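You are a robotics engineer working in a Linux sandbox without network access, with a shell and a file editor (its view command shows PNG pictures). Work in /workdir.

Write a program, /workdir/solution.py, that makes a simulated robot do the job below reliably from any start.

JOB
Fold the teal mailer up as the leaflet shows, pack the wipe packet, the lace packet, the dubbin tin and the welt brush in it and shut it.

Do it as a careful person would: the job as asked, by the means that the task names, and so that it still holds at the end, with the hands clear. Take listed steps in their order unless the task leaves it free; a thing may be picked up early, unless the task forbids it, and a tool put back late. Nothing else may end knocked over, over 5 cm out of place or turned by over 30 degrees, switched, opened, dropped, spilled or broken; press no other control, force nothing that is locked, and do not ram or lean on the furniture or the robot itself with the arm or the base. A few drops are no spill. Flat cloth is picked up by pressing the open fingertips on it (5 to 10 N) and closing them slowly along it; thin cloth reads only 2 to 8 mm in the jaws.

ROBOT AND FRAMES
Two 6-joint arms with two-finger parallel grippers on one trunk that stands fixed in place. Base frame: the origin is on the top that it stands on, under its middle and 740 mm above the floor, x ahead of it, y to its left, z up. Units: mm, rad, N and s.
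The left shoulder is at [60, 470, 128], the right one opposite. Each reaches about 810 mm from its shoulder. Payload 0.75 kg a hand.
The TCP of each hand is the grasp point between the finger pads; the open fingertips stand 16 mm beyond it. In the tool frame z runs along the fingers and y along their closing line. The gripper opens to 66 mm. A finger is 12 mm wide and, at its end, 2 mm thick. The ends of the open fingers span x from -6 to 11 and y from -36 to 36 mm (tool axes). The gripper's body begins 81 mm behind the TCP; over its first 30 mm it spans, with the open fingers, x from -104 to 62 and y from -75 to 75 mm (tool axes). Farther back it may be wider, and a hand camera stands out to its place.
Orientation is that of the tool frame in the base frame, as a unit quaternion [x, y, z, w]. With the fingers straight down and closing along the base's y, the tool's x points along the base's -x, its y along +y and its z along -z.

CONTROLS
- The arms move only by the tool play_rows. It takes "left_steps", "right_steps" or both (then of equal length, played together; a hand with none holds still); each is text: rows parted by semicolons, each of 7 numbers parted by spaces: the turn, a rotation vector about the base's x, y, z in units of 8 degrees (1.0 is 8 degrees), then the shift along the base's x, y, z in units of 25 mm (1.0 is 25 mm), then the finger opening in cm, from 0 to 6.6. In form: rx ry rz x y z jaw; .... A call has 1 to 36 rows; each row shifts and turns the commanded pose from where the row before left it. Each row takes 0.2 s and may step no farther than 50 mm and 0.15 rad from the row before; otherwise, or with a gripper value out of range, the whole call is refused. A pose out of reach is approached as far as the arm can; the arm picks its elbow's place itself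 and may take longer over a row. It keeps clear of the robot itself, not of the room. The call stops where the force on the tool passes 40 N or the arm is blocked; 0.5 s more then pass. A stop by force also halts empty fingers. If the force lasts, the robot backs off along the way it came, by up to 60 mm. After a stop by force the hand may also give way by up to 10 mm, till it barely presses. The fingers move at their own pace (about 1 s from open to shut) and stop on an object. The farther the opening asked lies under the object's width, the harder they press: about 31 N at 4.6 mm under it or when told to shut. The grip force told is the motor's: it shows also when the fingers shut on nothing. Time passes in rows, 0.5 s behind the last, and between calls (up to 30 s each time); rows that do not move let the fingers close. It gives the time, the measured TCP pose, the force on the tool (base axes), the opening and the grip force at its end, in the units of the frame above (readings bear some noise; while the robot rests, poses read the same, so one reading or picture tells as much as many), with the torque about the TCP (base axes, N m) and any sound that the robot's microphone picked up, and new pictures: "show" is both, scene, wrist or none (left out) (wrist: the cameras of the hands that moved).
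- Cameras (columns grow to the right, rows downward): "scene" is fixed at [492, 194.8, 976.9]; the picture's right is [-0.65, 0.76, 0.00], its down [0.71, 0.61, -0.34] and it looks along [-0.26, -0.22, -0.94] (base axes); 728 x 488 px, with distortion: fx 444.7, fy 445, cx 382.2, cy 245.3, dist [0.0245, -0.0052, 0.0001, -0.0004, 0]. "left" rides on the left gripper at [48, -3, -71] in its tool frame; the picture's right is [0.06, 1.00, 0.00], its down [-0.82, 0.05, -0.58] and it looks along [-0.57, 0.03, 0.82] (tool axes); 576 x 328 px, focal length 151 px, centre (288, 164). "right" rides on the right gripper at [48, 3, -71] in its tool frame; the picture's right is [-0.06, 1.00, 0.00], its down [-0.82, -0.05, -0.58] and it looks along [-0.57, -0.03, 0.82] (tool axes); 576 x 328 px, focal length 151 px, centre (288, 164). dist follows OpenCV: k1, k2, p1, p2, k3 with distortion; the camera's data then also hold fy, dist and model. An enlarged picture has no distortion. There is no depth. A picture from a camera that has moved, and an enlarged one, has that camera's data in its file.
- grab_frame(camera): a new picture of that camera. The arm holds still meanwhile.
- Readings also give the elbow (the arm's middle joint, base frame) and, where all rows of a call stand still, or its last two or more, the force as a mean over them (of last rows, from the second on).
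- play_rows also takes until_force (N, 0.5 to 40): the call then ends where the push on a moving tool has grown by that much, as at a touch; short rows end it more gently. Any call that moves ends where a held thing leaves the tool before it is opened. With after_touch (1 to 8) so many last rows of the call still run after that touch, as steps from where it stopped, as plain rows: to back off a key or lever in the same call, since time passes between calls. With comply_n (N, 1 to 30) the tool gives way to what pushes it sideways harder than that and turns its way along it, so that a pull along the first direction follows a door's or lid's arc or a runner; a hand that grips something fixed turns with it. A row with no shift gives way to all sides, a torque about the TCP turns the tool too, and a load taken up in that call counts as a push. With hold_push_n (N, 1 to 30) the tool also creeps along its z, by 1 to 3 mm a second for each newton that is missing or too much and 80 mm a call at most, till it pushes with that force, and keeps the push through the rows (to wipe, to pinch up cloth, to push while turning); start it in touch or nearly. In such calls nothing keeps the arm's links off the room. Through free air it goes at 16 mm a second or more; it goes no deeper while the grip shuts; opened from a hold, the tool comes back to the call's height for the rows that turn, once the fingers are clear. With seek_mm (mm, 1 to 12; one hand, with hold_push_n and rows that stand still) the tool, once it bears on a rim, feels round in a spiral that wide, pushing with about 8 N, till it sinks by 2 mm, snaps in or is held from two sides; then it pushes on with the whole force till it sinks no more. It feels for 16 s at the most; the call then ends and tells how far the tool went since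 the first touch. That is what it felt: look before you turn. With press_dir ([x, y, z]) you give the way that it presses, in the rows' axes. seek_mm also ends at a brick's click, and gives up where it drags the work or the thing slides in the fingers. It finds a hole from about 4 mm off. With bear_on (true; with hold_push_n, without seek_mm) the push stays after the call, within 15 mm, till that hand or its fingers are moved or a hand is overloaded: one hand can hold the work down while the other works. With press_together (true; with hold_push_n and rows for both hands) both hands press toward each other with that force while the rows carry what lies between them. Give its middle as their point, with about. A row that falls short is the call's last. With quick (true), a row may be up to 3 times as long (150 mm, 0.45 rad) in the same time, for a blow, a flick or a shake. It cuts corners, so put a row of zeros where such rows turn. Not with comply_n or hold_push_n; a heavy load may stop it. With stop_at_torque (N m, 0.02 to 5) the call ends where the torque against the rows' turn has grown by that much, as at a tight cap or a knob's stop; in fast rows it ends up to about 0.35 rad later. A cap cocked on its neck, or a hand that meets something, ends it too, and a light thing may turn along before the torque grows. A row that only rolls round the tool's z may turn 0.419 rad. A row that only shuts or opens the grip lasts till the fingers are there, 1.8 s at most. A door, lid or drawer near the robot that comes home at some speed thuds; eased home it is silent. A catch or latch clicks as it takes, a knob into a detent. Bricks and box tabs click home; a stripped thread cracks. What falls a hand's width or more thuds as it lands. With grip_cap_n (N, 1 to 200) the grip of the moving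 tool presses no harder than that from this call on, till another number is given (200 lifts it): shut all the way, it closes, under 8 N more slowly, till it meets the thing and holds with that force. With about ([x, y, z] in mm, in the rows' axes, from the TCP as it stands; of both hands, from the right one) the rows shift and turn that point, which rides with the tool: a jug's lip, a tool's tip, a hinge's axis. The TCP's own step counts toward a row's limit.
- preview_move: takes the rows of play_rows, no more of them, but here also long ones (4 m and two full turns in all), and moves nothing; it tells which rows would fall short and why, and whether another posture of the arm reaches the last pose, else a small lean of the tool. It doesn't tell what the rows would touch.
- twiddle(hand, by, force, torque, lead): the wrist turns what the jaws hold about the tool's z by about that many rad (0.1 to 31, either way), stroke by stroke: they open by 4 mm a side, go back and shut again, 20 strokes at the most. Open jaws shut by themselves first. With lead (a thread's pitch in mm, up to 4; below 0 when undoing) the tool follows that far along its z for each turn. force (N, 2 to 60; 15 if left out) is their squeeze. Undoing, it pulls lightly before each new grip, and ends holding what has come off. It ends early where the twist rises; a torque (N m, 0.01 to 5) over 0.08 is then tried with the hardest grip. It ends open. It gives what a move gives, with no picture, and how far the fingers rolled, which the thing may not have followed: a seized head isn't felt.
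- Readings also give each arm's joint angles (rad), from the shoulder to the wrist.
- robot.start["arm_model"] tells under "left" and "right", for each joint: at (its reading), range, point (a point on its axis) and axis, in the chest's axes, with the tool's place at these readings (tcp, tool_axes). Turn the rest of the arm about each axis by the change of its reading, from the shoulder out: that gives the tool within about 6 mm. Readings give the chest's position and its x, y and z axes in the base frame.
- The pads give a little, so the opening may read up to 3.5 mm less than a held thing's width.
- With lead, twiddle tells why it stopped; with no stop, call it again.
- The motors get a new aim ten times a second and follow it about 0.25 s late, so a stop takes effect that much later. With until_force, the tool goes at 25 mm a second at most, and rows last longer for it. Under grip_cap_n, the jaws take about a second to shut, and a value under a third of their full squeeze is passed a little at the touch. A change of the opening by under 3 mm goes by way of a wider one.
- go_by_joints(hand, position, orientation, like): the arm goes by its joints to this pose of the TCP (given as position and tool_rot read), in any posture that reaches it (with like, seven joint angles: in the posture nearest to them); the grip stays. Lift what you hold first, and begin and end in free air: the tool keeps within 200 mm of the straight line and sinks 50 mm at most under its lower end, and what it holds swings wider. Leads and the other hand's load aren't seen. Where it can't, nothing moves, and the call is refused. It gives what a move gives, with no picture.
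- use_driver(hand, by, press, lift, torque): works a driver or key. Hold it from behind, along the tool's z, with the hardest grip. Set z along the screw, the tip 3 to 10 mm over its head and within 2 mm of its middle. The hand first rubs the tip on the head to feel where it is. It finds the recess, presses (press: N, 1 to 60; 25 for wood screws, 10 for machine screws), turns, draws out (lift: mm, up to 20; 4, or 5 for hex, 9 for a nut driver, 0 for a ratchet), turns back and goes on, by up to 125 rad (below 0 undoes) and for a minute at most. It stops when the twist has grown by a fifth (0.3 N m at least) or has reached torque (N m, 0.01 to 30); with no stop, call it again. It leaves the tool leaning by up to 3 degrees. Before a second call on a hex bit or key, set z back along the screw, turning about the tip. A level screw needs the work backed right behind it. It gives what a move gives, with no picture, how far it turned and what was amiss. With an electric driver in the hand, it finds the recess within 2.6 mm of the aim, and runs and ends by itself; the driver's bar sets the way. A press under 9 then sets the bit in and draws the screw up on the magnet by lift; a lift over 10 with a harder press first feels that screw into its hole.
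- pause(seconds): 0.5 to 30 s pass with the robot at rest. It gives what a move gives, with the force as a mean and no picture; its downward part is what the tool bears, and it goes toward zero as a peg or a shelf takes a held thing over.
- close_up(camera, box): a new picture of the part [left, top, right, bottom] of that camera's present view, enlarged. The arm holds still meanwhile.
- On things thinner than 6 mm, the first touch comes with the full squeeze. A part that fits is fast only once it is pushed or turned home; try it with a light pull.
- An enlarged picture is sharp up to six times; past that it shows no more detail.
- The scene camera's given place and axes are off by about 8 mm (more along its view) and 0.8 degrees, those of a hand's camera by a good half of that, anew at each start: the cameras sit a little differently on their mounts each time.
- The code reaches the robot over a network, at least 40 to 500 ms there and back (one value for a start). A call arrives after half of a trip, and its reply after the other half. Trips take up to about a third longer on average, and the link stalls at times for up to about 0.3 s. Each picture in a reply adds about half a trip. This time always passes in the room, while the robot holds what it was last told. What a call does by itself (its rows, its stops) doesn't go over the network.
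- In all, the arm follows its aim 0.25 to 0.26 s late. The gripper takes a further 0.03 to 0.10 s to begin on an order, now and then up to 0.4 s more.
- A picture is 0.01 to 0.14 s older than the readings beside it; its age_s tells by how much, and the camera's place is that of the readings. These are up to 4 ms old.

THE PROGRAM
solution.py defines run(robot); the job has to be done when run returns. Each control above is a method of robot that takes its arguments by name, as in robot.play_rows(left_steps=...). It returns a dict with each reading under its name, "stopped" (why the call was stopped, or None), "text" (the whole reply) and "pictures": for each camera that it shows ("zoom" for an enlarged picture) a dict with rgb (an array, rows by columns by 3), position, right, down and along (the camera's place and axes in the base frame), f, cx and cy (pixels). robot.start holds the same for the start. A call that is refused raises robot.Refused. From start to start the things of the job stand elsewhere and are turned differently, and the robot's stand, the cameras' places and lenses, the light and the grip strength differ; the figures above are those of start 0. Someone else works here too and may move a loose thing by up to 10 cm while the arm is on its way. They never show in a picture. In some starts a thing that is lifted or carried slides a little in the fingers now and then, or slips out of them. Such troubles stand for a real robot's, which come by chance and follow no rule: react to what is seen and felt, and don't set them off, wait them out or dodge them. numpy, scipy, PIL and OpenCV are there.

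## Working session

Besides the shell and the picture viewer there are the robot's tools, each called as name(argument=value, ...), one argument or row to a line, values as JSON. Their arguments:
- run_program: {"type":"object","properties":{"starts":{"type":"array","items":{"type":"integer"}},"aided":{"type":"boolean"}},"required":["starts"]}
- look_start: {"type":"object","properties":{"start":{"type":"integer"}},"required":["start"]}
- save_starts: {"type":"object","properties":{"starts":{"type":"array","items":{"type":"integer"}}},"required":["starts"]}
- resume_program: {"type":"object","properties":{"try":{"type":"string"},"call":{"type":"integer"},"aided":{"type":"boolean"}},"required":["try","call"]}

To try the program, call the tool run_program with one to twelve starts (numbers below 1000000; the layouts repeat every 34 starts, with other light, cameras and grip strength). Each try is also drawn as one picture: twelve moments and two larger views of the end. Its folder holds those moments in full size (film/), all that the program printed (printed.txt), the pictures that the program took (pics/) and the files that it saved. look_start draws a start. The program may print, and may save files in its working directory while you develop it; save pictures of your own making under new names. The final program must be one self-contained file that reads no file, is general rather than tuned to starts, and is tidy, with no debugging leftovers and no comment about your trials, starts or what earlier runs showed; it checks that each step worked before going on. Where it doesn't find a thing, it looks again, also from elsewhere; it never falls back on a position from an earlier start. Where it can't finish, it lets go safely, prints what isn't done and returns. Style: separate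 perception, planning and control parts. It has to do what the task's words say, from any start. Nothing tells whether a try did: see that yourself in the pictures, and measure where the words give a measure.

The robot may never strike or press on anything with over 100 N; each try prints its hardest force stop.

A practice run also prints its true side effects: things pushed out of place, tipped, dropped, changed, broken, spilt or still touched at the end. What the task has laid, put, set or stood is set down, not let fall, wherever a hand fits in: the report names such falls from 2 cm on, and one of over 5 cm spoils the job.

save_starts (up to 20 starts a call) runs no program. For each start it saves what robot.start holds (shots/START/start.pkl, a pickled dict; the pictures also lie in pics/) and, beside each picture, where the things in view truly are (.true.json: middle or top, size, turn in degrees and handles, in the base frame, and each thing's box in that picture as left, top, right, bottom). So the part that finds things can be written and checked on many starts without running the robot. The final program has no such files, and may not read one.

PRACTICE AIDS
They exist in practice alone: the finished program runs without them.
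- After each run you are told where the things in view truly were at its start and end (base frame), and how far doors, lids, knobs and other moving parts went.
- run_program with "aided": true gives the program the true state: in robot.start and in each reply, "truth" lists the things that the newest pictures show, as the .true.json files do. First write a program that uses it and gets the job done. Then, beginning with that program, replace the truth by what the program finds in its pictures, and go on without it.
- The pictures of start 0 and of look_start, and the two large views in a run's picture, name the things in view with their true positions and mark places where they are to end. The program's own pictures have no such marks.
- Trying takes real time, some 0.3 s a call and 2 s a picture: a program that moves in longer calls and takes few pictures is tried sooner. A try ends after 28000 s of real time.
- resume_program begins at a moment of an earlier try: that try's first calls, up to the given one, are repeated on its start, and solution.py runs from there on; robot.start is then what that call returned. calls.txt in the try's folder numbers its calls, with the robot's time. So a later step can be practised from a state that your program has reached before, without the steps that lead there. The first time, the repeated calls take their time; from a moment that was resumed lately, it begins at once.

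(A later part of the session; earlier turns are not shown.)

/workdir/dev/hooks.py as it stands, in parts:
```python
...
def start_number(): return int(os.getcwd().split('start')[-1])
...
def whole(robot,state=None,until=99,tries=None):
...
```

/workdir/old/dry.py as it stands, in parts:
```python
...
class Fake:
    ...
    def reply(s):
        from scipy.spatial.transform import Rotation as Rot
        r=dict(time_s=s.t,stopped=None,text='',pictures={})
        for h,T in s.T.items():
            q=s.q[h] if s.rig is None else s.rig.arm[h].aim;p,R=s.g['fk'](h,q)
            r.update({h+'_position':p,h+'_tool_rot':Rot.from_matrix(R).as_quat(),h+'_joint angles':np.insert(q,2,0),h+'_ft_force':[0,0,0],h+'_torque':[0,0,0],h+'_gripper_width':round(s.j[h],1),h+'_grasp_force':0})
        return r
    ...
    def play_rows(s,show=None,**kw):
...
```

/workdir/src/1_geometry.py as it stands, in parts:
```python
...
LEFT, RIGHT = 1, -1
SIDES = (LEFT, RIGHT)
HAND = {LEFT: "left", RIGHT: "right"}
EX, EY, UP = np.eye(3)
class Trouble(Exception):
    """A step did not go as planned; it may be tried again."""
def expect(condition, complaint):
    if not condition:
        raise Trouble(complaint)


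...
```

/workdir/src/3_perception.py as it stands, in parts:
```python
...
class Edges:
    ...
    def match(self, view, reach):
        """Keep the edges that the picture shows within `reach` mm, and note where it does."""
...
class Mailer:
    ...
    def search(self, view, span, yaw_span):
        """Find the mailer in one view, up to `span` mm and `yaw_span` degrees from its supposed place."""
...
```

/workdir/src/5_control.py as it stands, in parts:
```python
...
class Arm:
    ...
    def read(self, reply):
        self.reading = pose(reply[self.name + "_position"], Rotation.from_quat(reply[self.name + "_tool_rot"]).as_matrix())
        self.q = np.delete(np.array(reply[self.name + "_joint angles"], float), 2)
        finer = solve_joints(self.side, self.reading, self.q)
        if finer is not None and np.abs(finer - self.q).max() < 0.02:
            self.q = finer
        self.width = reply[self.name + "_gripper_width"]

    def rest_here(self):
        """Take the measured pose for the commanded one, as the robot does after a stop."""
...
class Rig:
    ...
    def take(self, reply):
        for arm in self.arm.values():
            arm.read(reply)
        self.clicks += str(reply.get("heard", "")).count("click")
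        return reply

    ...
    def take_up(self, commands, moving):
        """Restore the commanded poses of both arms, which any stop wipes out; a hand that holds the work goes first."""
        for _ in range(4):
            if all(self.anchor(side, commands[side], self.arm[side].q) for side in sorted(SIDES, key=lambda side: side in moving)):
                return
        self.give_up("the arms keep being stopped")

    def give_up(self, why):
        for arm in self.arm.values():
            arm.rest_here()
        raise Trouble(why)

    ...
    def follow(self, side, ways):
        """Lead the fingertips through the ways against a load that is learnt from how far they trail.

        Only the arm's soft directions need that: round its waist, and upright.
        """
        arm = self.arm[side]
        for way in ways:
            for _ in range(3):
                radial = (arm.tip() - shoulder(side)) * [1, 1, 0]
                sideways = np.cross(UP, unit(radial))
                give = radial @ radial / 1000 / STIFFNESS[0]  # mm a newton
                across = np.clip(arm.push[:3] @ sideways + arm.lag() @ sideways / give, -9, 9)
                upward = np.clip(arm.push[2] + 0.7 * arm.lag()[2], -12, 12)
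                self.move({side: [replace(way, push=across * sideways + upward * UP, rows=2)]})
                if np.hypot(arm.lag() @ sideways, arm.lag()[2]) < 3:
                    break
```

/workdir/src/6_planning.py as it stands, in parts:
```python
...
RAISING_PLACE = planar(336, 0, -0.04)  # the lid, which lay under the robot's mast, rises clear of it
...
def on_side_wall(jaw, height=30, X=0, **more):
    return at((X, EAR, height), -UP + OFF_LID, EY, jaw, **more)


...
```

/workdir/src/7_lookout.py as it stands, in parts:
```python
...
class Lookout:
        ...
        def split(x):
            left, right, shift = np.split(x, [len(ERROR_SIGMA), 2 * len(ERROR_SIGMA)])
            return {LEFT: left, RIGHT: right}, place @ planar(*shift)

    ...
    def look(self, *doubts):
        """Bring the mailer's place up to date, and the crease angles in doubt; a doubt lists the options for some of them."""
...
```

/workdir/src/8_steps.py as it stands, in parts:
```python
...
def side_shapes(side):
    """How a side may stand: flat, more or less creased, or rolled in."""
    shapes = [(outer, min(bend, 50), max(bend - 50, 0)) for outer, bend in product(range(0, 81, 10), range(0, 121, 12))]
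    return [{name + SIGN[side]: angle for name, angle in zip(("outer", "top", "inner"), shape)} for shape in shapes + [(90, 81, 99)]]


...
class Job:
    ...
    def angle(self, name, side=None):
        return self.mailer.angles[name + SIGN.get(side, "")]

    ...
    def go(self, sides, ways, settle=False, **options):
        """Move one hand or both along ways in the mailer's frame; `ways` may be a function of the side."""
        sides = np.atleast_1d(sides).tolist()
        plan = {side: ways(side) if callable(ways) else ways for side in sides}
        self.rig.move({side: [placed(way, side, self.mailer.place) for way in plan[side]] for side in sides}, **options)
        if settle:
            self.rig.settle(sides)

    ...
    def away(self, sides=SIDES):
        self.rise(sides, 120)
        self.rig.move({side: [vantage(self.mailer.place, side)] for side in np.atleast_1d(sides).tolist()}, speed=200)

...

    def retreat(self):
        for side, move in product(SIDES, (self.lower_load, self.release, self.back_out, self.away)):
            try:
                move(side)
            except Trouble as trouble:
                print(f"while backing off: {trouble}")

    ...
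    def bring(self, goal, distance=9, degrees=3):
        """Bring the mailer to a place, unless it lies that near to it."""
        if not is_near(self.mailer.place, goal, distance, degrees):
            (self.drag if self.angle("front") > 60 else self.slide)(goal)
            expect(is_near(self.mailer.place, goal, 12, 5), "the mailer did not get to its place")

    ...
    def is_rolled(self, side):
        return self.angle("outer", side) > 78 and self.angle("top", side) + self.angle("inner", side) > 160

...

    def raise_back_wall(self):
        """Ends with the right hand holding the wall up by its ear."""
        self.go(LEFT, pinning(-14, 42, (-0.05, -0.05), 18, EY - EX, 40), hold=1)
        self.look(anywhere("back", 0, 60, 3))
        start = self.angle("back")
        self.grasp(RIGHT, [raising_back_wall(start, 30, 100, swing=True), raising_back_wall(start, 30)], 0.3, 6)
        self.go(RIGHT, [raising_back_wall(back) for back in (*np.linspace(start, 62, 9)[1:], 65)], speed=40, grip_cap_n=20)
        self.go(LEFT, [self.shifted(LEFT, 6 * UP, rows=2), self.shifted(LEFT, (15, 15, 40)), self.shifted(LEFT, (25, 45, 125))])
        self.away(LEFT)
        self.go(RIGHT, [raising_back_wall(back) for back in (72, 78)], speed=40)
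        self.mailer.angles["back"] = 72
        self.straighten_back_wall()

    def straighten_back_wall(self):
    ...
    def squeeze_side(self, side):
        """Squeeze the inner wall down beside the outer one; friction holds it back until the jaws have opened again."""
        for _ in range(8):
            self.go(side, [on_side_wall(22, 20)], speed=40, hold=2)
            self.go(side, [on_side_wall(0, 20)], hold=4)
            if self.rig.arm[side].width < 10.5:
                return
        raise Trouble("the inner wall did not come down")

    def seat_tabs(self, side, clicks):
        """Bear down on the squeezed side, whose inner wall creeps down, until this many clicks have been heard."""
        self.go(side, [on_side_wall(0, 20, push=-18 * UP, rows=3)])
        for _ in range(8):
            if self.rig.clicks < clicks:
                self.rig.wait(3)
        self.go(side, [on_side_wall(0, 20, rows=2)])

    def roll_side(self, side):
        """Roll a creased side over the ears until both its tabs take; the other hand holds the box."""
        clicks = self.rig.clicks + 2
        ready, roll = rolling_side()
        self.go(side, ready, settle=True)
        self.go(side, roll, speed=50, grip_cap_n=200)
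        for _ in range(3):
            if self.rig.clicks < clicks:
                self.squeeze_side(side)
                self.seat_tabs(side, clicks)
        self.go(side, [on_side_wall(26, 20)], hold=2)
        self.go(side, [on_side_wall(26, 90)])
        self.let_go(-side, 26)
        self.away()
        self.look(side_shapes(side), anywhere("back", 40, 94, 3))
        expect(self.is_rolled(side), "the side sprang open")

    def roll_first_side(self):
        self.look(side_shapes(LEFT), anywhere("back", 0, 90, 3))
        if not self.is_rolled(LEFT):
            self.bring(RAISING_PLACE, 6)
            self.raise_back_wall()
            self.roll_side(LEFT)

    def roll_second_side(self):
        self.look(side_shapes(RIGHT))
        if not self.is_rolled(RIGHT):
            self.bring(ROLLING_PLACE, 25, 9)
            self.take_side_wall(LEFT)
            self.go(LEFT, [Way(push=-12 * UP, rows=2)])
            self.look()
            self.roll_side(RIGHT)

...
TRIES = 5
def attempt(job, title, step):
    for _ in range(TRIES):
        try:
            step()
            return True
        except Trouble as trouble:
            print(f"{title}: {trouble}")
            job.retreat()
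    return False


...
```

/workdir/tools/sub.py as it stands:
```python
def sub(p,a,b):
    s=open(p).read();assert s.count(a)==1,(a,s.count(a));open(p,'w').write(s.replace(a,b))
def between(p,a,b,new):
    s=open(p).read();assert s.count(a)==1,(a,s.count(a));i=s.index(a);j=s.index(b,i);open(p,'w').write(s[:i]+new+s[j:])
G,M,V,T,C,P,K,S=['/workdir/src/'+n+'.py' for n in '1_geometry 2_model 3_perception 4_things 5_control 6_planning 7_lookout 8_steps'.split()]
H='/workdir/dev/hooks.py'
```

```bash
cd /workdir; cat > tools/ed1.py <<'EOF'
from sub import *
sub(S,'''        for _ in range(8):
            self.go(side, [on_side_wall(22, 20)]''','''        for _ in range(30):
            self.go(side, [on_side_wall(22, 20)]''')
sub(S,'''        for _ in range(3):
            if self.rig.clicks < clicks:
                self.squeeze_side''','''        for _ in range(4):
            if self.rig.clicks < clicks:
                self.squeeze_side''')
EOF
cd tools; python3 ed1.py; cd ..
cat > tools/margins.py <<'EOF'
import re,glob,sys,collections,numpy as np
F=collections.defaultdict(list);A=collections.defaultdict(list);R=collections.Counter()
for f in [f for p in sys.argv[1:] for f in sorted(glob.glob(f'/workdir/runs/{p}_*/log.txt'))]:
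    step=0;fm=collections.defaultdict(float);am={}
    for l in open(f):
        if l.startswith('STEP'): step=int(l.split()[1]);continue
        m=re.match(r' +(\w+)[:(]',l)
        if m:
            for v in re.findall(r'F\(([-\d ]+)\)',l): k=(step,m[1]);fm[k]=max(fm[k],np.linalg.norm([float(x) for x in v.split()]))
        m=re.search(r'agree ([-\d.]+)',l)
        if m: am[step]=min(am.get(step,1),float(m[1]))
        if l[0].islower() and 'test drop' not in l: R[re.sub(r'[-\d.]+','#',l.strip())[:110]]+=1
    for k,v in fm.items(): F[k].append(v)
    for k,v in am.items(): A[k].append(v)
for k,v in sorted(F.items()):
    if max(v)>29: print(k,'F mean %.0f sd %.1f max %.0f'%(np.mean(v),np.std(v),max(v)))
print('agree',*['%d:%.2f/%.2f'%(k,np.median(v),min(v)) for k,v in sorted(A.items())])
for k,n in R.most_common(): print(n,k)
EOF
python3 tools/margins.py 071 075 077 078 079; cat runs/07[2-46]_*/printed.txt runs/081_*/printed.txt | sort | uniq -c | cut -c1-140
```

```text
(3, 'fold_back_ea') F mean 28 sd 1.3 max 31
(4, 'fold_back_ea') F mean 29 sd 1.2 max 32
(5, 'fold_front_w') F mean 30 sd 2.4 max 36
(9, 'seat_tabs') F mean 29 sd 2.8 max 35
(11, 'seat_tabs') F mean 30 sd 3.2 max 35
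(18, 'press_lid') F mean 6 sd 4.9 max 37
(18, 'shut_lid') F mean 19 sd 3.8 max 32
agree 2:0.87/0.76 3:0.75/0.63 4:0.74/0.65 5:0.66/0.60 6:0.93/0.73 7:0.94/0.73 8:0.93/0.64 9:0.62/-0.45 10:0.80/0.64 11:0.78/0.47 12:0.80/0.57 13:0.83/0.59 14:0.84/0.58 15:0.82/0.56 16:0.67/0.38 17:0.81/-0.30 18:0.83/0.65
12 pack the dubbin tin: the dubbin tin is not in sight
9 pack the welt brush: the welt brush is not in sight
5 raise the back wall and roll the left side in: the mailer does not look as expected
4 pack the lace packet: stopped in row # (left hand): the held thing left the tool; the commanded pose is now th
4 fold the tuck flap: the tuck flap sprang back
4 pack the lace packet: the lace packet is not where it was
4 pack the welt brush: the welt brush is not where it was
4 shut the lid: the lid does not go all the way down
3 shut the lid: the fingers missed a wing
3 pack the wipe packet: the wipe packet is not in sight
3 pack the lace packet: the lace packet is not in sight
3 pack the wipe packet: the wipe packet is not where it was
3 pack the dubbin tin: the dubbin tin is not clearly seen
2 crease the left side: the side wall's top is not creased
2 pack the welt brush: the fingers missed the welt brush
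1 pack the wipe packet: stopped in row # (left hand): the force on the tool passed its limit at # N (the reading
1 make room: the lace packet is not in sight
1 pack the wipe packet: TEST DROP
1 pack the dubbin tin: stopped in row # (right hand): the held thing left the tool; the commanded pose is now th
1 pack the dubbin tin: the dubbin tin does not lie where it was put
1 pack the dubbin tin: TEST DROP
1 pack the welt brush: TEST DROP
1 fold the wings in: the wings are not inside
1 fold the tuck flap: the right hand closed to # mm
1 raise the back wall and roll the left side in: the tabs did not click
1 make room: stopped in row # (right hand): the held thing left the tool; the commanded pose is now the measured
1 fold the front wall: the front wall stayed flat
1 make room: the welt brush is not where it was
1 pack the welt brush: the welt brush does not lie where it was put
      1 Not done: fold the left front ear; fold the right front ear; crease the left side; raise the back wall and roll the left side in; cr
      1 Not done: raise the back wall and roll the left side in; crease the right side; roll the right side in; pack the wipe packet; pack t
     22 The mailer is folded, packed and shut.
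      1 fold the front wall: the front wall stayed flat
      1 fold the left front ear: the left hand cannot reach [209.  81.  59.]
      1 fold the left front ear: the left hand cannot reach [215.  76.  59.]
      1 fold the left front ear: the left hand cannot reach [219.  72.  59.]
      1 fold the left front ear: the left hand cannot reach [223.  68.  58.]
      1 make room: stopped in row 8 (right hand): the held thing left the tool; the commanded pose is now the measured one
      1 raise the back wall and roll the left side in: the inner wall did not come down
      4 raise the back wall and roll the left side in: the mailer does not look as expected
```

```bash
cd /workdir; cat > tools/ed1.py <<'EOF'
from sub import *
sub(C,'''        self.width = reply[self.name + "_gripper_width"]
''','''        self.width = reply[self.name + "_gripper_width"]
        self.force = np.linalg.norm(reply[self.name + "_ft_force"])
''')
sub(S,'''        self.go(side, [on_side_wall(0, 20, push=-18 * UP, rows=3)])
''','''        self.go(side, [on_side_wall(0, 20, push=-12 * UP, rows=2)])
        more = np.clip(MOST_FORCE - self.rig.arm[side].force, 0, 7)
        self.go(side, [on_side_wall(0, 20, push=-(12 + more) * UP, rows=2)])
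''')
EOF
cd tools; python3 ed1.py; cd ..; head -24 src/5_control.py
```

```text
# ======================================================================================
# Control: the arms' kinematics, and moving their soft joints
# ======================================================================================

UPPER_ARM, FOREARM, WRIST, ELBOW_BEND = 305.85, 300.0, 199.7, 1.3748
FLANGE = np.array([[0, 0, 1.0], [0, 1, 0], [-1, 0, 0]])
LOWEST = np.array([-3.03, -1.79, 0.06, -3.03, -1.81, -3.03])
HIGHEST = np.array([3.03, 1.2, 3.08, 3.03, 2.18, 3.03])
EASY = np.array([0.9, 0.3, 1.2, 0, 1.6, 0])  # of an arm's postures, the one nearest to this is taken
STIFFNESS = np.array([45, 265, 227, 25, 70, 10.0])  # N m a rad
PLAY = np.array([3.5, 10.5, 8.5, 4, 4.5, 3]) / 1000  # how far friction holds each joint back
ELBOW_ROOM = 548  # how far to either side an elbow may go: a wall can stand right beside the arm
TIP = np.array([0, 0, 16.0])  # the fingertips in the tool frame
# How far off the joints' zeros, the arm's foot and the camera's mount may be.
ERROR_SIGMA = np.r_[0.008, 0.01, 0.01, [0.03] * 3, [2] * 3, [0.01] * 3, 4, 4, 5, [0.008] * 3]


def shoulder(side):
    return np.array([60, 470 * side, 128.0])


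def chain(side, q):
    """The tool's pose, and a point on each joint's axis with its direction."""
    waist = turn(UP, -side * q[0])
```

```bash
cd /workdir; cat src/2_model.py | sed -n 1,140p; sed -n '/^class Mailer/,$p' src/3_perception.py
```

```text
# ======================================================================================
# The mailer's model
#
# Its frame lies under the middle of its floor: X runs toward the front wall, Y to the
# robot's left. A name that ends in + or - is the panel on the +Y or -Y side.
# ======================================================================================

CARD = 3.0
FRONT, BACK, LID, TUCK = 59.0, -59.0, -120.4, -235.0  # X of the creases on the flat blank
EAR, OUTER, TOP, INNER, WING = 95.0, 98.2, 159.4, 166.1, 87.6  # Y of the creases on the + side
SIGN = {LEFT: "+", RIGHT: "-"}


@dataclass
class Panel:
    parent: str
    pivot: np.ndarray
    axis: np.ndarray
    outline: np.ndarray


def cut_blank():
    panels = {}

    def add(name, parent, pivot, axis, outline):
        panels[name] = Panel(parent, np.array([*pivot, CARD / 2]), axis, np.array(outline, float))

    def add_whole(name, parent, x, axis, half):
        add(name, parent, (x, 0), axis, half + [(a, -b) for a, b in half[::-1]])

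    notch = [(119.7 - 11 * sind(a), 11 * cosd(a)) for a in (0, 30, 60, 89)]
    add_whole("floor", "", 0, EY, [(FRONT, OUTER), (BACK, OUTER)])
    add_whole("front", "floor", FRONT, -EY, [(FRONT, EAR), (119.7, EAR)] + notch)
    add_whole("back", "floor", BACK, EY, [(BACK, EAR), (LID, EAR)])
    add_whole("lid", "back", LID, EY, [(LID, WING), (TUCK, WING)])
    add_whole("tuck", "lid", TUCK, EY, [(TUCK, 82.3), (-268, 82.3), (-279, 79.4), (-287, 71.3), (-290, 60.3)])

    def both_ends(half):
        return half + [(-a, b) for a, b in half[::-1]]

    ear = [(62.5, EAR), (118.2, EAR), (116, 124.8), (101.9, 149.4), (66.5, 149.4), (62.5, 145.4)]
    inner = [(56.4, INNER), (53.3, 224.4), (42, 224.4), (40, 226), (22, 226), (20, 224.4)]
    wing = [(-123.3, WING), (-228, WING), (-210, 138.6), (-171.3, 138.6), (-149, 125.5), (-135, 113), (-126, 100)]
    for side, sign in SIGN.items():
        for name, parent, y, outline in (
            ("front ear", "front", EAR, ear),
            ("back ear", "back", EAR, [(-a, b) for a, b in ear]),
            ("outer", "floor", OUTER, both_ends([(FRONT, OUTER), (60.4, 104), (60.4, TOP)])),
            ("top", "outer" + sign, TOP, both_ends([(56.4, TOP), (56.4, INNER)])),
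            ("inner", "top" + sign, INNER, both_ends(inner)),
            ("wing", "lid", WING, wing),
        ):
            add(name + sign, parent, (0, side * y), side * EX, [(a, side * b) for a, b in outline])
    return panels


PANELS = cut_blank()
INDEX = {name: i for i, name in enumerate(PANELS)}


def fold(angles):
    """The placement of each panel, in the order of PANELS, for the given crease angles."""
    placed = np.tile(np.eye(4), (len(PANELS), 1, 1))
    for i, (name, panel) in enumerate(PANELS.items()):
        if panel.parent:
            placed[i] = placed[INDEX[panel.parent]] @ hinged(panel.pivot, panel.axis, np.radians(angles.get(name, 0)))
    return placed


def outside(name, angles, X, Y):
    """Where the blank's point (X, Y) lies on the outer face of a panel, and the normal that points away from it."""
    T = fold(angles)[INDEX[name]]
    return put(T, [X, Y, 0]), -T[:3, 2]


def carried_by(names):
    """Which panels move with the creases of the named ones."""
    moved = set(names)
    for name, panel in PANELS.items():
        if panel.parent in moved:
            moved.add(name)
    return np.array([name in moved for name in PANELS])


def draw_blank():
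    """The flat blank at 2 pixels a mm, each pixel holding its panel's index, or -1."""
    chart = np.full((1300, 1300), -1, np.int16)
    for i, panel in enumerate(PANELS.values()):
        cv2.fillPoly(chart, [np.int32(np.round((panel.outline * 2 + 650) * 16))], i, shift=4)
    return chart


CHART = draw_blank()


def panel_at(xy):
    cell = np.clip(xy * 2 + 650.5, 0, 1299).astype(int)
    return CHART[cell[..., 1], cell[..., 0]]


@dataclass
class Samples:
    """Points along the panels' outlines, on the flat blank."""

    panel: np.ndarray
    xy: np.ndarray
    tangent: np.ndarray
    outward: np.ndarray
    crease: np.ndarray


def sample_outlines(step=4.0):
    rows = []
    for i, panel in enumerate(PANELS.values()):
        corners, following = panel.outline, np.roll(panel.outline, -1, 0)
        winding = np.sign((corners[:, 0] * following[:, 1] - corners[:, 1] * following[:, 0]).sum())
        for a, b in zip(corners, following):
            count, tangent = int(np.linalg.norm(b - a) / step), unit(b - a)
            outward = winding * np.array([tangent[1], -tangent[0]])
            for xy in a + (b - a) * (np.arange(count)[:, None] + 0.5) / max(count, 1):
                neighbour = panel_at(xy + outward)
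                if neighbour < i or neighbour < 0:  # a crease is sampled once, with the panel that it carries
                    rows.append([i, *xy, *tangent, 0, *outward, 0, neighbour >= 0])
    rows = np.array(rows)
    return Samples(rows[:, 0].astype(int), rows[:, 1:3], rows[:, 3:6], rows[:, 6:9], rows[:, 9] > 0)


SAMPLES = sample_outlines()


class Mailer:
    """What is known of the mailer: its place on the table and its crease angles."""

    def __init__(self, place=np.eye(4), angles=None):
        self.place = place
        self.angles = angles or dict.fromkeys(PANELS, 0.0)

    def bounds(self):
        """Points that span the room in which it is seen."""
        corners = np.concatenate([put(T, np.insert(panel.outline, 2, 0, 1)) for T, panel in zip(fold(self.angles), PANELS.values())])
        corners = put(self.place, corners)
        return np.r_[corners - 25, corners + 25, put(self.place, [120 * UP])]

    def search(self, view, span, yaw_span):
        """Find the mailer in one view, up to `span` mm and `yaw_span` degrees from its supposed place."""
        placed = fold(self.angles)
        for step, yaw_step in ((12, 5), (4, 1.5)):
            camera = inverse(self.place) @ view.pose
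            ground = np.stack(np.meshgrid(np.arange(-330, 170, 10), np.arange(-270, 271, 10), [1.5]), -1).reshape(-1, 3)
            met = card_distance(placed, camera[:3, 3], ground).min(0)
            on = np.isfinite(met)
            shape = on.reshape(55, 50).astype(np.uint8)
            around = (cv2.dilate(shape, np.ones((7, 7))) > shape).ravel()
            points = np.r_[camera[:3, 3] + (ground[on] - camera[:3, 3]) * met[on, None], ground[around]]
            weights = np.r_[np.ones(on.sum()), -np.ones(around.sum())]
            card = np.float32(view.teal > TEAL) - np.float32(view.teal < WOOD)
            offsets = np.arange(-span, span + 1, step)
            shifts = np.stack(np.meshgrid(offsets, offsets, [0]), -1).reshape(-1, 3)
            options = []
            for yaw in yaw_of(self.place) + np.radians(np.arange(-yaw_span, yaw_span + 0.1, yaw_step)):
                turned = planar(*self.place[:2, 3], yaw)
                score = look_up(card, view.project(put(turned, points) + shifts[:, None])[0]) @ weights
                options.append((score.max(), pose(shifts[score.argmax()]) @ turned))
            score, self.place = max(options, key=lambda option: option[0])
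            span, yaw_span = step, yaw_step
        return score / len(weights)

    def refine(self, views, reach, slack, panels=None):
        """Fit the place, and the angles named in `slack` (with how many degrees each may be off)."""

        def state(x):
            angles = dict(self.angles, **{name: self.angles[name] + d for name, d in zip(slack, x[3:])})
            return [inverse(self.place @ planar(*x[:3])) @ view.pose for view in views], angles

        fit = fit_model(views, state, [10, 10, 0.08, *slack.values()], reach, panels)
        self.angles = state(fit.x)[1]
        self.place = self.place @ planar(*fit.x[:3])
        return fit

    def edges(self, views, angles, panels=None):
        placed = fold(angles)
        return [Edges(view, inverse(self.place) @ view.pose, placed, panels=panels) for view in views]

    def choose(self, views, options):
        """Adopt that one of the options, each giving the angles of some creases, which the views bear out best."""
        panels = carried_by(options[0])

        def support(angles):
            return sum(edges.support(view) for view, edges in zip(views, self.edges(views, angles, panels)))

        self.angles = max((dict(self.angles, **option) for option in options), key=support)

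    def agreement(self, views, panels=None):
        """The share of its edges that the views bear out, less the share that they gainsay."""
        edges = self.edges(views, self.angles, panels)
        return sum(e.support(view) for view, e in zip(views, edges)) / (1 + sum(len(e.panel) for e in edges))
```

```bash
cd /workdir; cat > tools/ed1.py <<'EOF'
from sub import *
sub(C,'''TIP = np.array([0, 0, 16.0])''','''MOST_FORCE = 34  # as the motors reckon it; the robot stops at 40
TIP = np.array([0, 0, 16.0])''')
sub(S,'''    def retreat(self):
        for side, move in product(SIDES, (''','''    def retreat(self, sides=SIDES):
        for side, move in product(sides, (''')
sub(S,'''    def raise_back_wall(self):
        """Ends with the right hand holding the wall up by its ear."""
''','''    def holds_back_wall(self):
        """Whether the right hand holds the wall up by its ear; let go before a side is in, the blank would tip back."""
        arm = self.rig.arm[RIGHT]
        return self.angle("back") > 45 and not self.is_rolled(LEFT) and arm.jaw == 0 and arm.width > 0.3

    def raise_back_wall(self):
''')
sub(S,'''speed=40, grip_cap_n=20)
''','''speed=40, grip_cap_n=20)
        self.mailer.angles["back"] = 72
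''')
sub(S,'''        self.mailer.angles["back"] = 72
        self.straighten_back_wall()
''','')
sub(S,'''        self.go(side, [on_side_wall(26, 90)])
''','''        self.go(side, [on_side_wall(26, 90)])
        if self.rig.clicks < clicks:
            self.away(side)
            self.look(side_shapes(side))
            expect(self.is_rolled(side), "the tabs did not take")
''')
between(S,'''        if not self.is_rolled(LEFT):
            self.bring(RAISING_PLACE, 6)''','''    def roll_second_side''','''        if self.is_rolled(LEFT):
            self.retreat()
            return
        if not self.holds_back_wall():
            self.bring(RAISING_PLACE, 6)
            self.raise_back_wall()
        self.straighten_back_wall()
        self.roll_side(LEFT)

''')
sub(S,'''            job.retreat()
    return False''','''            job.retreat([LEFT] if job.holds_back_wall() and tries_left else SIDES)
    return False''')
sub(S,'''    for _ in range(TRIES):
        try:''','''    for tries_left in reversed(range(TRIES)):
        try:''')
EOF
cd tools; python3 ed1.py; cd ..; cat > dev/e.py <<'EOF'
FAULT={3072:(LEFT,'before'),3073:(LEFT,'stop'),3074:(RIGHT,'before'),3075:(RIGHT,'stop'),3076:(LEFT,'after')}
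_squeeze=Job.squeeze_side;_seat=Job.seat_tabs;fired=[]
def fault(side,when):
    if not fired and FAULT.get(start_number())==(side,when): fired.append(1);return True
def test_squeeze(self,side):
    if fault(side,'before'): raise Trouble('test fault')
    _squeeze(self,side)
    if fault(side,'stop'):
        r=self.rig.take(self.rig.robot.play_rows(**{HAND[side]+'_steps':';'.join(['0 0 0 0 0 -0.08 0']*6)},until_force=3,show='none'))
        self.rig.give_up('test fault '+str(r['stopped']))
def test_seat(self,side,clicks):
    _seat(self,side,clicks)
    if fault(side,'after'): raise Trouble('test fault')
Job.squeeze_side=test_squeeze;Job.seat_tabs=test_seat
@dev
def run(robot): whole(robot)
EOF
./mk
```

```text
(no output)
```

run_program(
  starts=[3072,3073,3074,3075,3076,3077,3078,3079,3080,3081,3082,3083],
  aided=true,
)

```text
start 3072: the program ran to its end; ended at 919 s after 615 calls; force stops 0; side effects: none; picture: runs/083_start3072/film.png
truly, at the start (base frame, mm): teal mailer middle [253.0, -50.0, 2.0], turned 64.0 degrees; wipe packet middle [199.0, 360.0, 9.0], turned -97.0 degrees; teal mailer inside top [250.0, -48.0, 3.0], turned 64.0 degrees; lace packet middle [78.0, 279.0, 9.0], turned 0.0 degrees; dubbin tin middle [356.0, -284.0, 9.0], turned -79.0 degrees; welt brush middle [214.0, -352.0, 10.0], turned -110.0 degrees; teal mailer right inner wall middle [339.0, 126.0, 2.0], turned to 0.0 degrees (shut 90.0, open 0.0); teal mailer right wall top middle [325.0, 97.0, 2.0], turned to 0.0 degrees (shut 90.0, open 0.0); teal mailer right outer wall middle [310.0, 66.0, 2.0], turned to -0.0 degrees (shut 90.0, open 0.0); teal mailer right back ear middle [227.0, 98.0, 2.0], turned to 0.0 degrees (shut 90.0, open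 0.0); teal mailer right front ear middle [386.0, 20.0, 2.0], turned to -0.0 degrees (shut 90.0, open 0.0); teal mailer left front ear middle [279.0, -197.0, 2.0], turned to -0.0 degrees (shut 90.0, open 0.0); teal mailer front wall middle [333.0, -89.0, 2.0], turned to 0.0 degrees (shut 90.0, open 0.0); teal mailer left outer wall middle [196.0, -166.0, 2.0], turned to -0.0 degrees (shut 90.0, open 0.0); teal mailer right lid wing middle [141.0, 127.0, 2.0], turned to 0.0 degrees (shut 90.0, open 0.0); teal mailer left wall top middle [182.0, -196.0, 2.0], turned to 0.0 degrees (shut 90.0, open 0.0)
truly, at the end (base frame, mm): teal mailer middle [158.0, -8.0, 2.0], turned 84.0 degrees; wipe packet middle [152.0, -39.0, 12.0], turned -5.0 degrees; teal mailer inside top [154.0, -7.0, 3.0], turned 84.0 degrees; dubbin tin middle [150.0, -38.0, 29.0], turned -85.0 degrees; teal mailer left wall top middle [148.0, -103.0, 63.0], turned to 87.8 degrees (shut 90.0, open 0.0); teal mailer right wall top middle [168.0, 87.0, 63.0], turned to 88.0 degrees (shut 90.0, open 0.0); teal mailer left front ear middle [183.0, -106.0, 33.0], turned to 89.5 degrees (shut 90.0, open 0.0); teal mailer left outer wall middle [148.0, -106.0, 32.0], turned to 89.5 degrees (shut 90.0, open 0.0); teal mailer left inner wall middle [148.0, -99.0, 33.0], turned to 91.5 degrees (shut 90.0, open 0.0); teal mailer left lid wing middle [142.0, -94.0, 39.0], turned to 88.9 degrees (shut 90.0, open 0.0); teal mailer right outer wall middle [168.0, 90.0, 32.0], turned to 89.5 degrees (shut 90.0, open 0.0); teal mailer right front ear middle [203.0, 83.0, 33.0], turned to 89.5 degrees (shut 90.0, open 0.0); teal mailer right lid wing middle [160.0, 80.0, 39.0], turned to 88.9 degrees (shut 90.0,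 open 0.0); teal mailer right inner wall middle [168.0, 83.0, 33.0], turned to 91.3 degrees (shut 90.0, open 0.0); teal mailer right back ear middle [132.0, 91.0, 33.0], turned to 89.5 degrees (shut 90.0, open 0.0); teal mailer left back ear middle [112.0, -99.0, 33.0], turned to 89.5 degrees (shut 90.0, open 0.0)
truly, parts that move: teal mailer right inner wall turns from 90 (shut) to 0 (open) degrees: 0 at the start, 0 to 110.3 on the way, 91.3 at the end; teal mailer right wall top turns from 90 (shut) to 0 (open) degrees: 0 at the start, 0 to 92.5 on the way, 88 at the end; teal mailer right outer wall turns from 90 (shut) to 0 (open) degrees: -0 at the start, -0 to 90 on the way, 89.5 at the end; teal mailer right back ear turns from 90 (shut) to 0 (open) degrees: 0 at the start, 0 to 89.8 on the way, 89.5 at the end; teal mailer right front ear turns from 90 (shut) to 0 (open) degrees: -0 at the start, -78.1 to 129.6 on the way, 89.5 at the end; teal mailer left front ear turns from 90 (shut) to 0 (open) degrees: -0 at the start, -78.1 to 128.4 on the way, 89.5 at the end; teal mailer front wall turns from 90 (shut) to 0 (open) degrees: 0 at the start, 0 to 161.3 on the way, 85.5 at the end; teal mailer left outer wall turns from 90 (shut) to 0 (open) degrees: -0 at the start, -0 to 90 on the way, 89.5 at the end

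start 3073: the program ran to its end; ended at 967 s after 624 calls; force stops 0; side effects: none; picture: runs/083_start3073/film.png
truly, at the start (base frame, mm): teal mailer middle [198.0, -24.0, 2.0], turned 99.0 degrees; wipe packet middle [105.0, 270.0, 9.0], turned 36.0 degrees; teal mailer inside top [194.0, -25.0, 3.0], turned 99.0 degrees; lace packet middle [299.0, 243.0, 9.0], turned -30.0 degrees; dubbin tin middle [300.0, -336.0, 9.0], turned -15.0 degrees; welt brush middle [132.0, -252.0, 10.0], turned -100.0 degrees; teal mailer right front ear middle [267.0, 109.0, 2.0], turned to -0.0 degrees (shut 90.0, open 0.0); teal mailer left front ear middle [303.0, -131.0, 2.0], turned to -0.0 degrees (shut 90.0, open 0.0); teal mailer front wall middle [286.0, -11.0, 2.0], turned to 0.0 degrees (shut 90.0, open 0.0); teal mailer left wall top middle [223.0, -185.0, 2.0], turned to 0.0 degrees (shut 90.0, open 0.0); teal mailer left inner wall middle [228.0, -218.0, 2.0], turned to 0.0 degrees (shut 90.0, open 0.0); teal mailer right outer wall middle [178.0, 103.0, 2.0], turned to -0.0 degrees (shut 90.0, open 0.0); teal mailer left outer wall middle [217.0, -152.0, 2.0], turned to -0.0 degrees (shut 90.0, open 0.0); teal mailer right wall top middle [173.0, 137.0, 2.0], turned to 0.0 degrees (shut 90.0, open 0.0); teal mailer right inner wall middle [168.0, 170.0, 2.0], turned to 0.0 degrees (shut 90.0, open 0.0); teal mailer right back ear middle [92.0, 82.0, 2.0], turned to 0.0 degrees (shut 90.0, open 0.0)
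truly, at the end (base frame, mm): teal mailer middle [164.0, -6.0, 2.0], turned 82.0 degrees; lace packet middle [162.0, 24.0, 12.0], turned -8.0 degrees; dubbin tin middle [155.0, -38.0, 29.0], turned -23.0 degrees; teal mailer left wall top middle [152.0, -100.0, 63.0], turned to 88.0 degrees (shut 90.0, open 0.0); teal mailer right wall top middle [177.0, 89.0, 63.0], turned to 88.4 degrees (shut 90.0, open 0.0); teal mailer left front ear middle [187.0, -105.0, 33.0], turned to 89.5 degrees (shut 90.0, open 0.0); teal mailer left outer wall middle [151.0, -104.0, 32.0], turned to 89.5 degrees (shut 90.0, open 0.0); teal mailer left inner wall middle [152.0, -96.0, 33.0], turned to 91.4 degrees (shut 90.0, open 0.0); teal mailer left lid wing middle [146.0, -92.0, 39.0], turned to 88.9 degrees (shut 90.0, open 0.0); teal mailer right outer wall middle [177.0, 92.0, 32.0], turned to 89.5 degrees (shut 90.0, open 0.0); teal mailer right lid wing middle [169.0, 82.0, 39.0], turned to 88.9 degrees (shut 90.0, open 0.0); teal mailer right front ear middle [212.0, 84.0, 33.0], turned to 89.5 degrees (shut 90.0, open 0.0); teal mailer right inner wall middle [176.0, 85.0, 33.0], turned to 91.0 degrees (shut 90.0, open 0.0); teal mailer right back ear middle [141.0, 93.0, 33.0], turned to 89.5 degrees (shut 90.0, open 0.0); teal mailer left back ear middle [116.0, -95.0, 33.0], turned to 89.5 degrees (shut 90.0, open 0.0); teal mailer lid middle [157.0, -5.0, 62.0], turned to 96.3 degrees (shut 90.0, open 0.0)
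truly, parts that move: teal mailer right front ear turns from 90 (shut) to 0 (open) degrees: -0 at the start, -76.9 to 143.2 on the way, 89.5 at the end; teal mailer left front ear turns from 90 (shut) to 0 (open) degrees: -0 at the start, -76.9 to 138.6 on the way, 89.5 at the end; teal mailer front wall turns from 90 (shut) to 0 (open) degrees: 0 at the start, 0 to 161 on the way, 85.3 at the end; teal mailer left wall top turns from 90 (shut) to 0 (open) degrees: 0 at the start, 0 to 88.3 on the way, 88 at the end; teal mailer left inner wall turns from 90 (shut) to 0 (open) degrees: 0 at the start, 0 to 110.9 on the way, 91.4 at the end; teal mailer right outer wall turns from 90 (shut) to 0 (open) degrees: -0 at the start, -0 to 90.1 on the way, 89.5 at the end; teal mailer left outer wall turns from 90 (shut) to 0 (open) degrees: -0 at the start, -0 to 90 on the way, 89.5 at the end; teal mailer right wall top turns from 90 (shut) to 0 (open) degrees: 0 at the start, 0 to 94.6 on the way, 88.4 at the end

start 3074: the program ran to its end; ended at 794 s after 603 calls; force stops 5, the hardest at 61 N; side effects: none; picture: runs/083_start3074/film.png
truly, at the start (base frame, mm): teal mailer middle [167.0, -25.0, 2.0], turned 100.0 degrees; wipe packet middle [68.0, 279.0, 9.0], turned -85.0 degrees; teal mailer inside top [163.0, -25.0, 3.0], turned 100.0 degrees; lace packet middle [161.0, 282.0, 9.0], turned -25.0 degrees; dubbin tin middle [303.0, -335.0, 9.0], turned -136.0 degrees; welt brush middle [51.0, -294.0, 10.0], turned -40.0 degrees; teal mailer right front ear middle [234.0, 110.0, 2.0], turned to -0.0 degrees (shut 90.0, open 0.0); teal mailer front wall middle [255.0, -10.0, 2.0], turned to 0.0 degrees (shut 90.0, open 0.0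); teal mailer right outer wall middle [145.0, 102.0, 2.0], turned to -0.0 degrees (shut 90.0, open 0.0); teal mailer right wall top middle [140.0, 136.0, 2.0], turned to 0.0 degrees (shut 90.0, open 0.0); teal mailer right inner wall middle [134.0, 169.0, 2.0], turned to 0.0 degrees (shut 90.0, open 0.0); teal mailer left front ear middle [275.0, -129.0, 2.0], turned to -0.0 degrees (shut 90.0, open 0.0); teal mailer left inner wall middle [201.0, -218.0, 2.0], turned to 0.0 degrees (shut 90.0, open 0.0); teal mailer left wall top middle [195.0, -185.0, 2.0], turned to 0.0 degrees (shut 90.0, open 0.0); teal mailer left outer wall middle [189.0, -152.0, 2.0], turned to -0.0 degrees (shut 90.0, open 0.0); teal mailer right back ear middle [60.0, 80.0, 2.0], turned to 0.0 degrees (shut 90.0, open 0.0)
truly, at the end (base frame, mm): teal mailer middle [178.0, -1.0, 2.0], turned 90.0 degrees; wipe packet middle [124.0, 324.0, 9.0], turned -85.0 degrees; teal mailer inside top [174.0, -1.0, 3.0], turned 90.0 degrees; lace packet middle [188.0, 324.0, 9.0], turned 0.0 degrees; dubbin tin middle [303.0, -335.0, 9.0], turned -136.0 degrees; welt brush middle [51.0, -294.0, 10.0], turned -40.0 degrees; teal mailer left lid wing middle [107.0, -111.0, 120.0], turned to 1.0 degrees (shut 90.0, open 0.0); teal mailer right lid wing middle [105.0, 108.0, 120.0], turned to 0.4 degrees (shut 90.0, open 0.0); teal mailer left wall top middle [179.0, -97.0, 63.0], turned to 79.5 degrees (shut 90.0, open 0.0); teal mailer right wall top middle [178.0, 94.0, 63.0], turned to 79.6 degrees (shut 90.0, open 0.0); teal mailer left outer wall middle [179.0, -100.0, 32.0], turned to 89.6 degrees (shut 90.0, open 0.0); teal mailer left front ear middle [215.0, -96.0, 33.0], turned to 89.5 degrees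 (shut 90.0, open 0.0); teal mailer right front ear middle [213.0, 94.0, 33.0], turned to 89.5 degrees (shut 90.0, open 0.0); teal mailer right outer wall middle [178.0, 97.0, 32.0], turned to 89.6 degrees (shut 90.0, open 0.0); teal mailer left inner wall middle [179.0, -93.0, 34.0], turned to 99.7 degrees (shut 90.0, open 0.0); teal mailer right inner wall middle [178.0, 90.0, 34.0], turned to 99.6 degrees (shut 90.0, open 0.0)
truly, parts that move: teal mailer right front ear turns from 90 (shut) to 0 (open) degrees: -0 at the start, -77 to 143.1 on the way, 89.5 at the end; teal mailer front wall turns from 90 (shut) to 0 (open) degrees: 0 at the start, 0 to 161 on the way, 84.7 at the end; teal mailer right outer wall turns from 90 (shut) to 0 (open) degrees: -0 at the start, -0 to 90.3 on the way, 89.6 at the end; teal mailer right wall top turns from 90 (shut) to 0 (open) degrees: 0 at the start, 0 to 95.6 on the way, 79.6 at the end; teal mailer right inner wall turns from 90 (shut) to 0 (open) degrees: 0 at the start, 0 to 110.3 on the way, 99.6 at the end; teal mailer left front ear turns from 90 (shut) to 0 (open) degrees: -0 at the start, -77 to 129.3 on the way, 89.5 at the end; teal mailer left inner wall turns from 90 (shut) to 0 (open) degrees: 0 at the start, 0 to 110.8 on the way, 99.7 at the end; teal mailer left wall top turns from 90 (shut) to 0 (open) degrees: 0 at the start, 0 to 85.2 on the way, 79.5 at the end

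start 3075: the program ran to its end; ended at 957 s after 656 calls; force stops 1, the hardest at 40 N; side effects: none; picture: runs/083_start3075/film.png
truly, at the start (base frame, mm): teal mailer middle [186.0, 12.0, 2.0], turned 86.0 degrees; wipe packet middle [232.0, 324.0, 9.0], turned -26.0 degrees; teal mailer inside top [182.0, 12.0, 3.0], turned 86.0 degrees; lace packet middle [113.0, 310.0, 9.0], turned 83.0 degrees; dubbin tin middle [232.0, -420.0, 9.0], turned -51.0 degrees; welt brush middle [21.0, -265.0, 10.0], turned -33.0 degrees; teal mailer left front ear middle [265.0, -116.0, 2.0], turned to -0.0 degrees (shut 90.0, open 0.0); teal mailer right front ear middle [282.0, 126.0, 2.0], turned to -0.0 degrees (shut 90.0, open 0.0); teal mailer left wall top middle [174.0, -151.0, 2.0], turned to 0.0 degrees (shut 90.0, open 0.0); teal mailer left outer wall middle [177.0, -117.0, 2.0], turned to -0.0 degrees (shut 90.0, open 0.0); teal mailer left inner wall middle [172.0, -184.0, 2.0], turned to 0.0 degrees (shut 90.0, open 0.0); teal mailer front wall middle [275.0, 5.0, 2.0], turned to 0.0 degrees (shut 90.0, open 0.0); teal mailer right wall top middle [197.0, 174.0, 2.0], turned to 0.0 degrees (shut 90.0, open 0.0); teal mailer right outer wall middle [195.0, 140.0, 2.0], turned to -0.0 degrees (shut 90.0, open 0.0); teal mailer right inner wall middle [200.0, 207.0, 2.0], turned to 0.0 degrees (shut 90.0, open 0.0); teal mailer left back ear middle [89.0, -103.0, 2.0], turned to 0.0 degrees (shut 90.0, open 0.0)
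truly, at the end (base frame, mm): teal mailer middle [123.0, -145.0, 2.0], turned 88.0 degrees; wipe packet middle [121.0, -166.0, 12.0], turned -3.0 degrees; teal mailer inside top [119.0, -145.0, 3.0], turned 88.0 degrees; lace packet middle [126.0, -103.0, 12.0], turned 176.0 degrees; dubbin tin middle [125.0, -162.0, 29.0], turned -53.0 degrees; welt brush middle [127.0, -97.0, 30.0], turned -4.0 degrees; teal mailer tuck flap middle [130.0, -146.0, 176.0], turned to 47.5 degrees (shut 90.0, open 0.0); teal mailer left lid wing middle [92.0, -248.0, 110.0], turned to 42.0 degrees (shut 90.0, open 0.0); teal mailer left inner wall middle [120.0, -250.0, 61.0], turned to 72.8 degrees (shut 90.0, open 0.0); teal mailer left wall top middle [119.0, -280.0, 53.0], turned to 45.9 degrees (shut 90.0, open 0.0); teal mailer left front ear middle [155.0, -242.0, 32.0], turned to 88.2 degrees (shut 90.0, open 0.0); teal mailer lid middle [82.0, -144.0, 115.0], turned to 28.4 degrees (shut 90.0, open 0.0); teal mailer left outer wall middle [119.0, -262.0, 26.0], turned to 52.3 degrees (shut 90.0, open 0.0); teal mailer front wall middle [184.0, -147.0, 32.0], turned to 86.1 degrees (shut 90.0, open 0.0); teal mailer back wall middle [61.0, -143.0, 32.0], turned to 85.0 degrees (shut 90.0, open 0.0); teal mailer right lid wing middle [101.0, -44.0, 109.0], turned to 51.6 degrees (shut 90.0, open 0.0)
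truly, parts that move: teal mailer left front ear turns from 90 (shut) to 0 (open) degrees: -0 at the start, -77 to 128.1 on the way, 88.2 at the end; teal mailer right front ear turns from 90 (shut) to 0 (open) degrees: -0 at the start, -77 to 132.4 on the way, 89.5 at the end; teal mailer left wall top turns from 90 (shut) to 0 (open) degrees: 0 at the start, 0 to 89.1 on the way, 45.9 at the end; teal mailer left outer wall turns from 90 (shut) to 0 (open) degrees: -0 at the start, -0 to 90.2 on the way, 52.3 at the end; teal mailer left inner wall turns from 90 (shut) to 0 (open) degrees: 0 at the start, 0 to 110.9 on the way, 72.8 at the end; teal mailer front wall turns from 90 (shut) to 0 (open) degrees: 0 at the start, 0 to 161 on the way, 86.1 at the end; teal mailer right wall top turns from 90 (shut) to 0 (open) degrees: 0 at the start, 0 to 95.6 on the way, 93.7 at the end; teal mailer right outer wall turns from 90 (shut) to 0 (open) degrees: -0 at the start, -0 to 90.4 on the way, 89.5 at the end

start 3076: the program ran to its end; ended at 913 s after 679 calls; force stops 0; side effects: none; picture: runs/083_start3076/film.png
truly, at the start (base frame, mm): teal mailer middle [207.0, 59.0, 2.0], turned 118.0 degrees; wipe packet middle [160.0, 342.0, 9.0], turned -99.0 degrees; teal mailer inside top [203.0, 57.0, 3.0], turned 118.0 degrees; lace packet middle [213.0, 489.0, 9.0], turned -102.0 degrees; dubbin tin middle [289.0, -224.0, 9.0], turned -122.0 degrees; welt brush middle [97.0, -250.0, 10.0], turned -26.0 degrees; teal mailer left front ear middle [342.0, -6.0, 2.0], turned to -0.0 degrees (shut 90.0, open 0.0); teal mailer left wall top middle [284.0, -85.0, 2.0], turned to 0.0 degrees (shut 90.0, open 0.0); teal mailer left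 outer wall middle [268.0, -55.0, 2.0], turned to -0.0 degrees (shut 90.0, open 0.0); teal mailer left inner wall middle [300.0, -114.0, 2.0], turned to 0.0 degrees (shut 90.0, open 0.0); teal mailer front wall middle [285.0, 101.0, 2.0], turned to 0.0 degrees (shut 90.0, open 0.0); teal mailer left back ear middle [187.0, -90.0, 2.0], turned to 0.0 degrees (shut 90.0, open 0.0); teal mailer back wall middle [128.0, 16.0, 2.0], turned to -0.0 degrees (shut 90.0, open 0.0); teal mailer right front ear middle [227.0, 207.0, 2.0], turned to -0.0 degrees (shut 90.0, open 0.0); teal mailer left lid wing middle [102.0, -122.0, 2.0], turned to 0.0 degrees (shut 90.0, open 0.0); teal mailer right outer wall middle [145.0, 172.0, 2.0], turned to -0.0 degrees (shut 90.0, open 0.0)
truly, at the end (base frame, mm): teal mailer middle [169.0, 2.0, 2.0], turned 85.0 degrees; wipe packet middle [163.0, -29.0, 12.0], turned -5.0 degrees; teal mailer inside top [165.0, 3.0, 3.0], turned 85.0 degrees; lace packet middle [164.0, 33.0, 12.0], turned -5.0 degrees; teal mailer right wall top middle [177.0, 97.0, 63.0], turned to 89.1 degrees (shut 90.0, open 0.0); teal mailer left wall top middle [160.0, -92.0, 63.0], turned to 88.4 degrees (shut 90.0, open 0.0); teal mailer right outer wall middle [177.0, 101.0, 32.0], turned to 89.5 degrees (shut 90.0, open 0.0); teal mailer left front ear middle [196.0, -95.0, 33.0], turned to 89.5 degrees (shut 90.0, open 0.0); teal mailer right front ear middle [213.0, 94.0, 33.0], turned to 89.5 degrees (shut 90.0, open 0.0); teal mailer right lid wing middle [169.0, 90.0, 39.0], turned to 88.9 degrees (shut 90.0, open 0.0); teal mailer right inner wall middle [177.0, 94.0, 33.0], turned to 90.2 degrees (shut 90.0, open 0.0); teal mailer left outer wall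 middle [160.0, -96.0, 32.0], turned to 89.5 degrees (shut 90.0, open 0.0); teal mailer right back ear middle [141.0, 100.0, 33.0], turned to 89.5 degrees (shut 90.0, open 0.0); teal mailer left inner wall middle [161.0, -89.0, 33.0], turned to 90.9 degrees (shut 90.0, open 0.0); teal mailer left lid wing middle [154.0, -84.0, 39.0], turned to 88.9 degrees (shut 90.0, open 0.0); teal mailer left back ear middle [125.0, -89.0, 33.0], turned to 89.5 degrees (shut 90.0, open 0.0)
truly, parts that move: teal mailer left front ear turns from 90 (shut) to 0 (open) degrees: -0 at the start, -76.2 to 140.8 on the way, 89.5 at the end; teal mailer left wall top turns from 90 (shut) to 0 (open) degrees: 0 at the start, 0 to 89 on the way, 88.4 at the end; teal mailer left outer wall turns from 90 (shut) to 0 (open) degrees: -0 at the start, -0 to 90.4 on the way, 89.5 at the end; teal mailer left inner wall turns from 90 (shut) to 0 (open) degrees: 0 at the start, 0 to 110.7 on the way, 90.9 at the end; teal mailer front wall turns from 90 (shut) to 0 (open) degrees: 0 at the start, 0 to 160.8 on the way, 84.3 at the end; teal mailer left back ear turns from 90 (shut) to 0 (open) degrees: 0 at the start, 0 to 95.1 on the way, 89.5 at the end; teal mailer back wall turns from 90 (shut) to 0 (open) degrees: -0 at the start, -0.3 to 92.3 on the way, 84.3 at the end; teal mailer right front ear turns from 90 (shut) to 0 (open) degrees: -0 at the start, -76.2 to 129.8 on the way, 89.5 at the end

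start 3077: the program ran to its end; ended at 983 s after 608 calls; force stops 0; side effects: none; picture: runs/083_start3077/film.png
truly, at the start (base frame, mm): teal mailer middle [236.0, 59.0, 2.0], turned 102.0 degrees; wipe packet middle [43.0, 274.0, 9.0], turned 119.0 degrees; teal mailer inside top [233.0, 59.0, 3.0], turned 102.0 degrees; lace packet middle [353.0, 397.0, 9.0], turned -63.0 degrees; dubbin tin middle [162.0, -173.0, 9.0], turned -124.0 degrees; welt brush middle [122.0, -273.0, 10.0], turned -153.0 degrees; teal mailer left front ear middle [348.0, -40.0, 2.0], turned to -0.0 degrees (shut 90.0, open 0.0); teal mailer left outer wall middle [264.0, -67.0, 2.0], turned to -0.0 degrees (shut 90.0, open 0.0); teal mailer left wall top middle [271.0, -100.0, 2.0], turned to 0.0 degrees (shut 90.0, open 0.0); teal mailer left inner wall middle [278.0, -132.0, 2.0], turned to 0.0 degrees (shut 90.0, open 0.0); teal mailer right front ear middle [297.0, 196.0, 2.0], turned to -0.0 degrees (shut 90.0, open 0.0); teal mailer front wall middle [324.0, 78.0, 2.0], turned to 0.0 degrees (shut 90.0, open 0.0); teal mailer right wall top middle [202.0, 219.0, 2.0], turned to 0.0 degrees (shut 90.0, open 0.0); teal mailer right outer wall middle [209.0, 185.0, 2.0], turned to -0.0 degrees (shut 90.0, open 0.0); teal mailer right inner wall middle [195.0, 251.0, 2.0], turned to 0.0 degrees (shut 90.0, open 0.0); teal mailer left back ear middle [176.0, -78.0, 2.0], turned to 0.0 degrees (shut 90.0, open 0.0)
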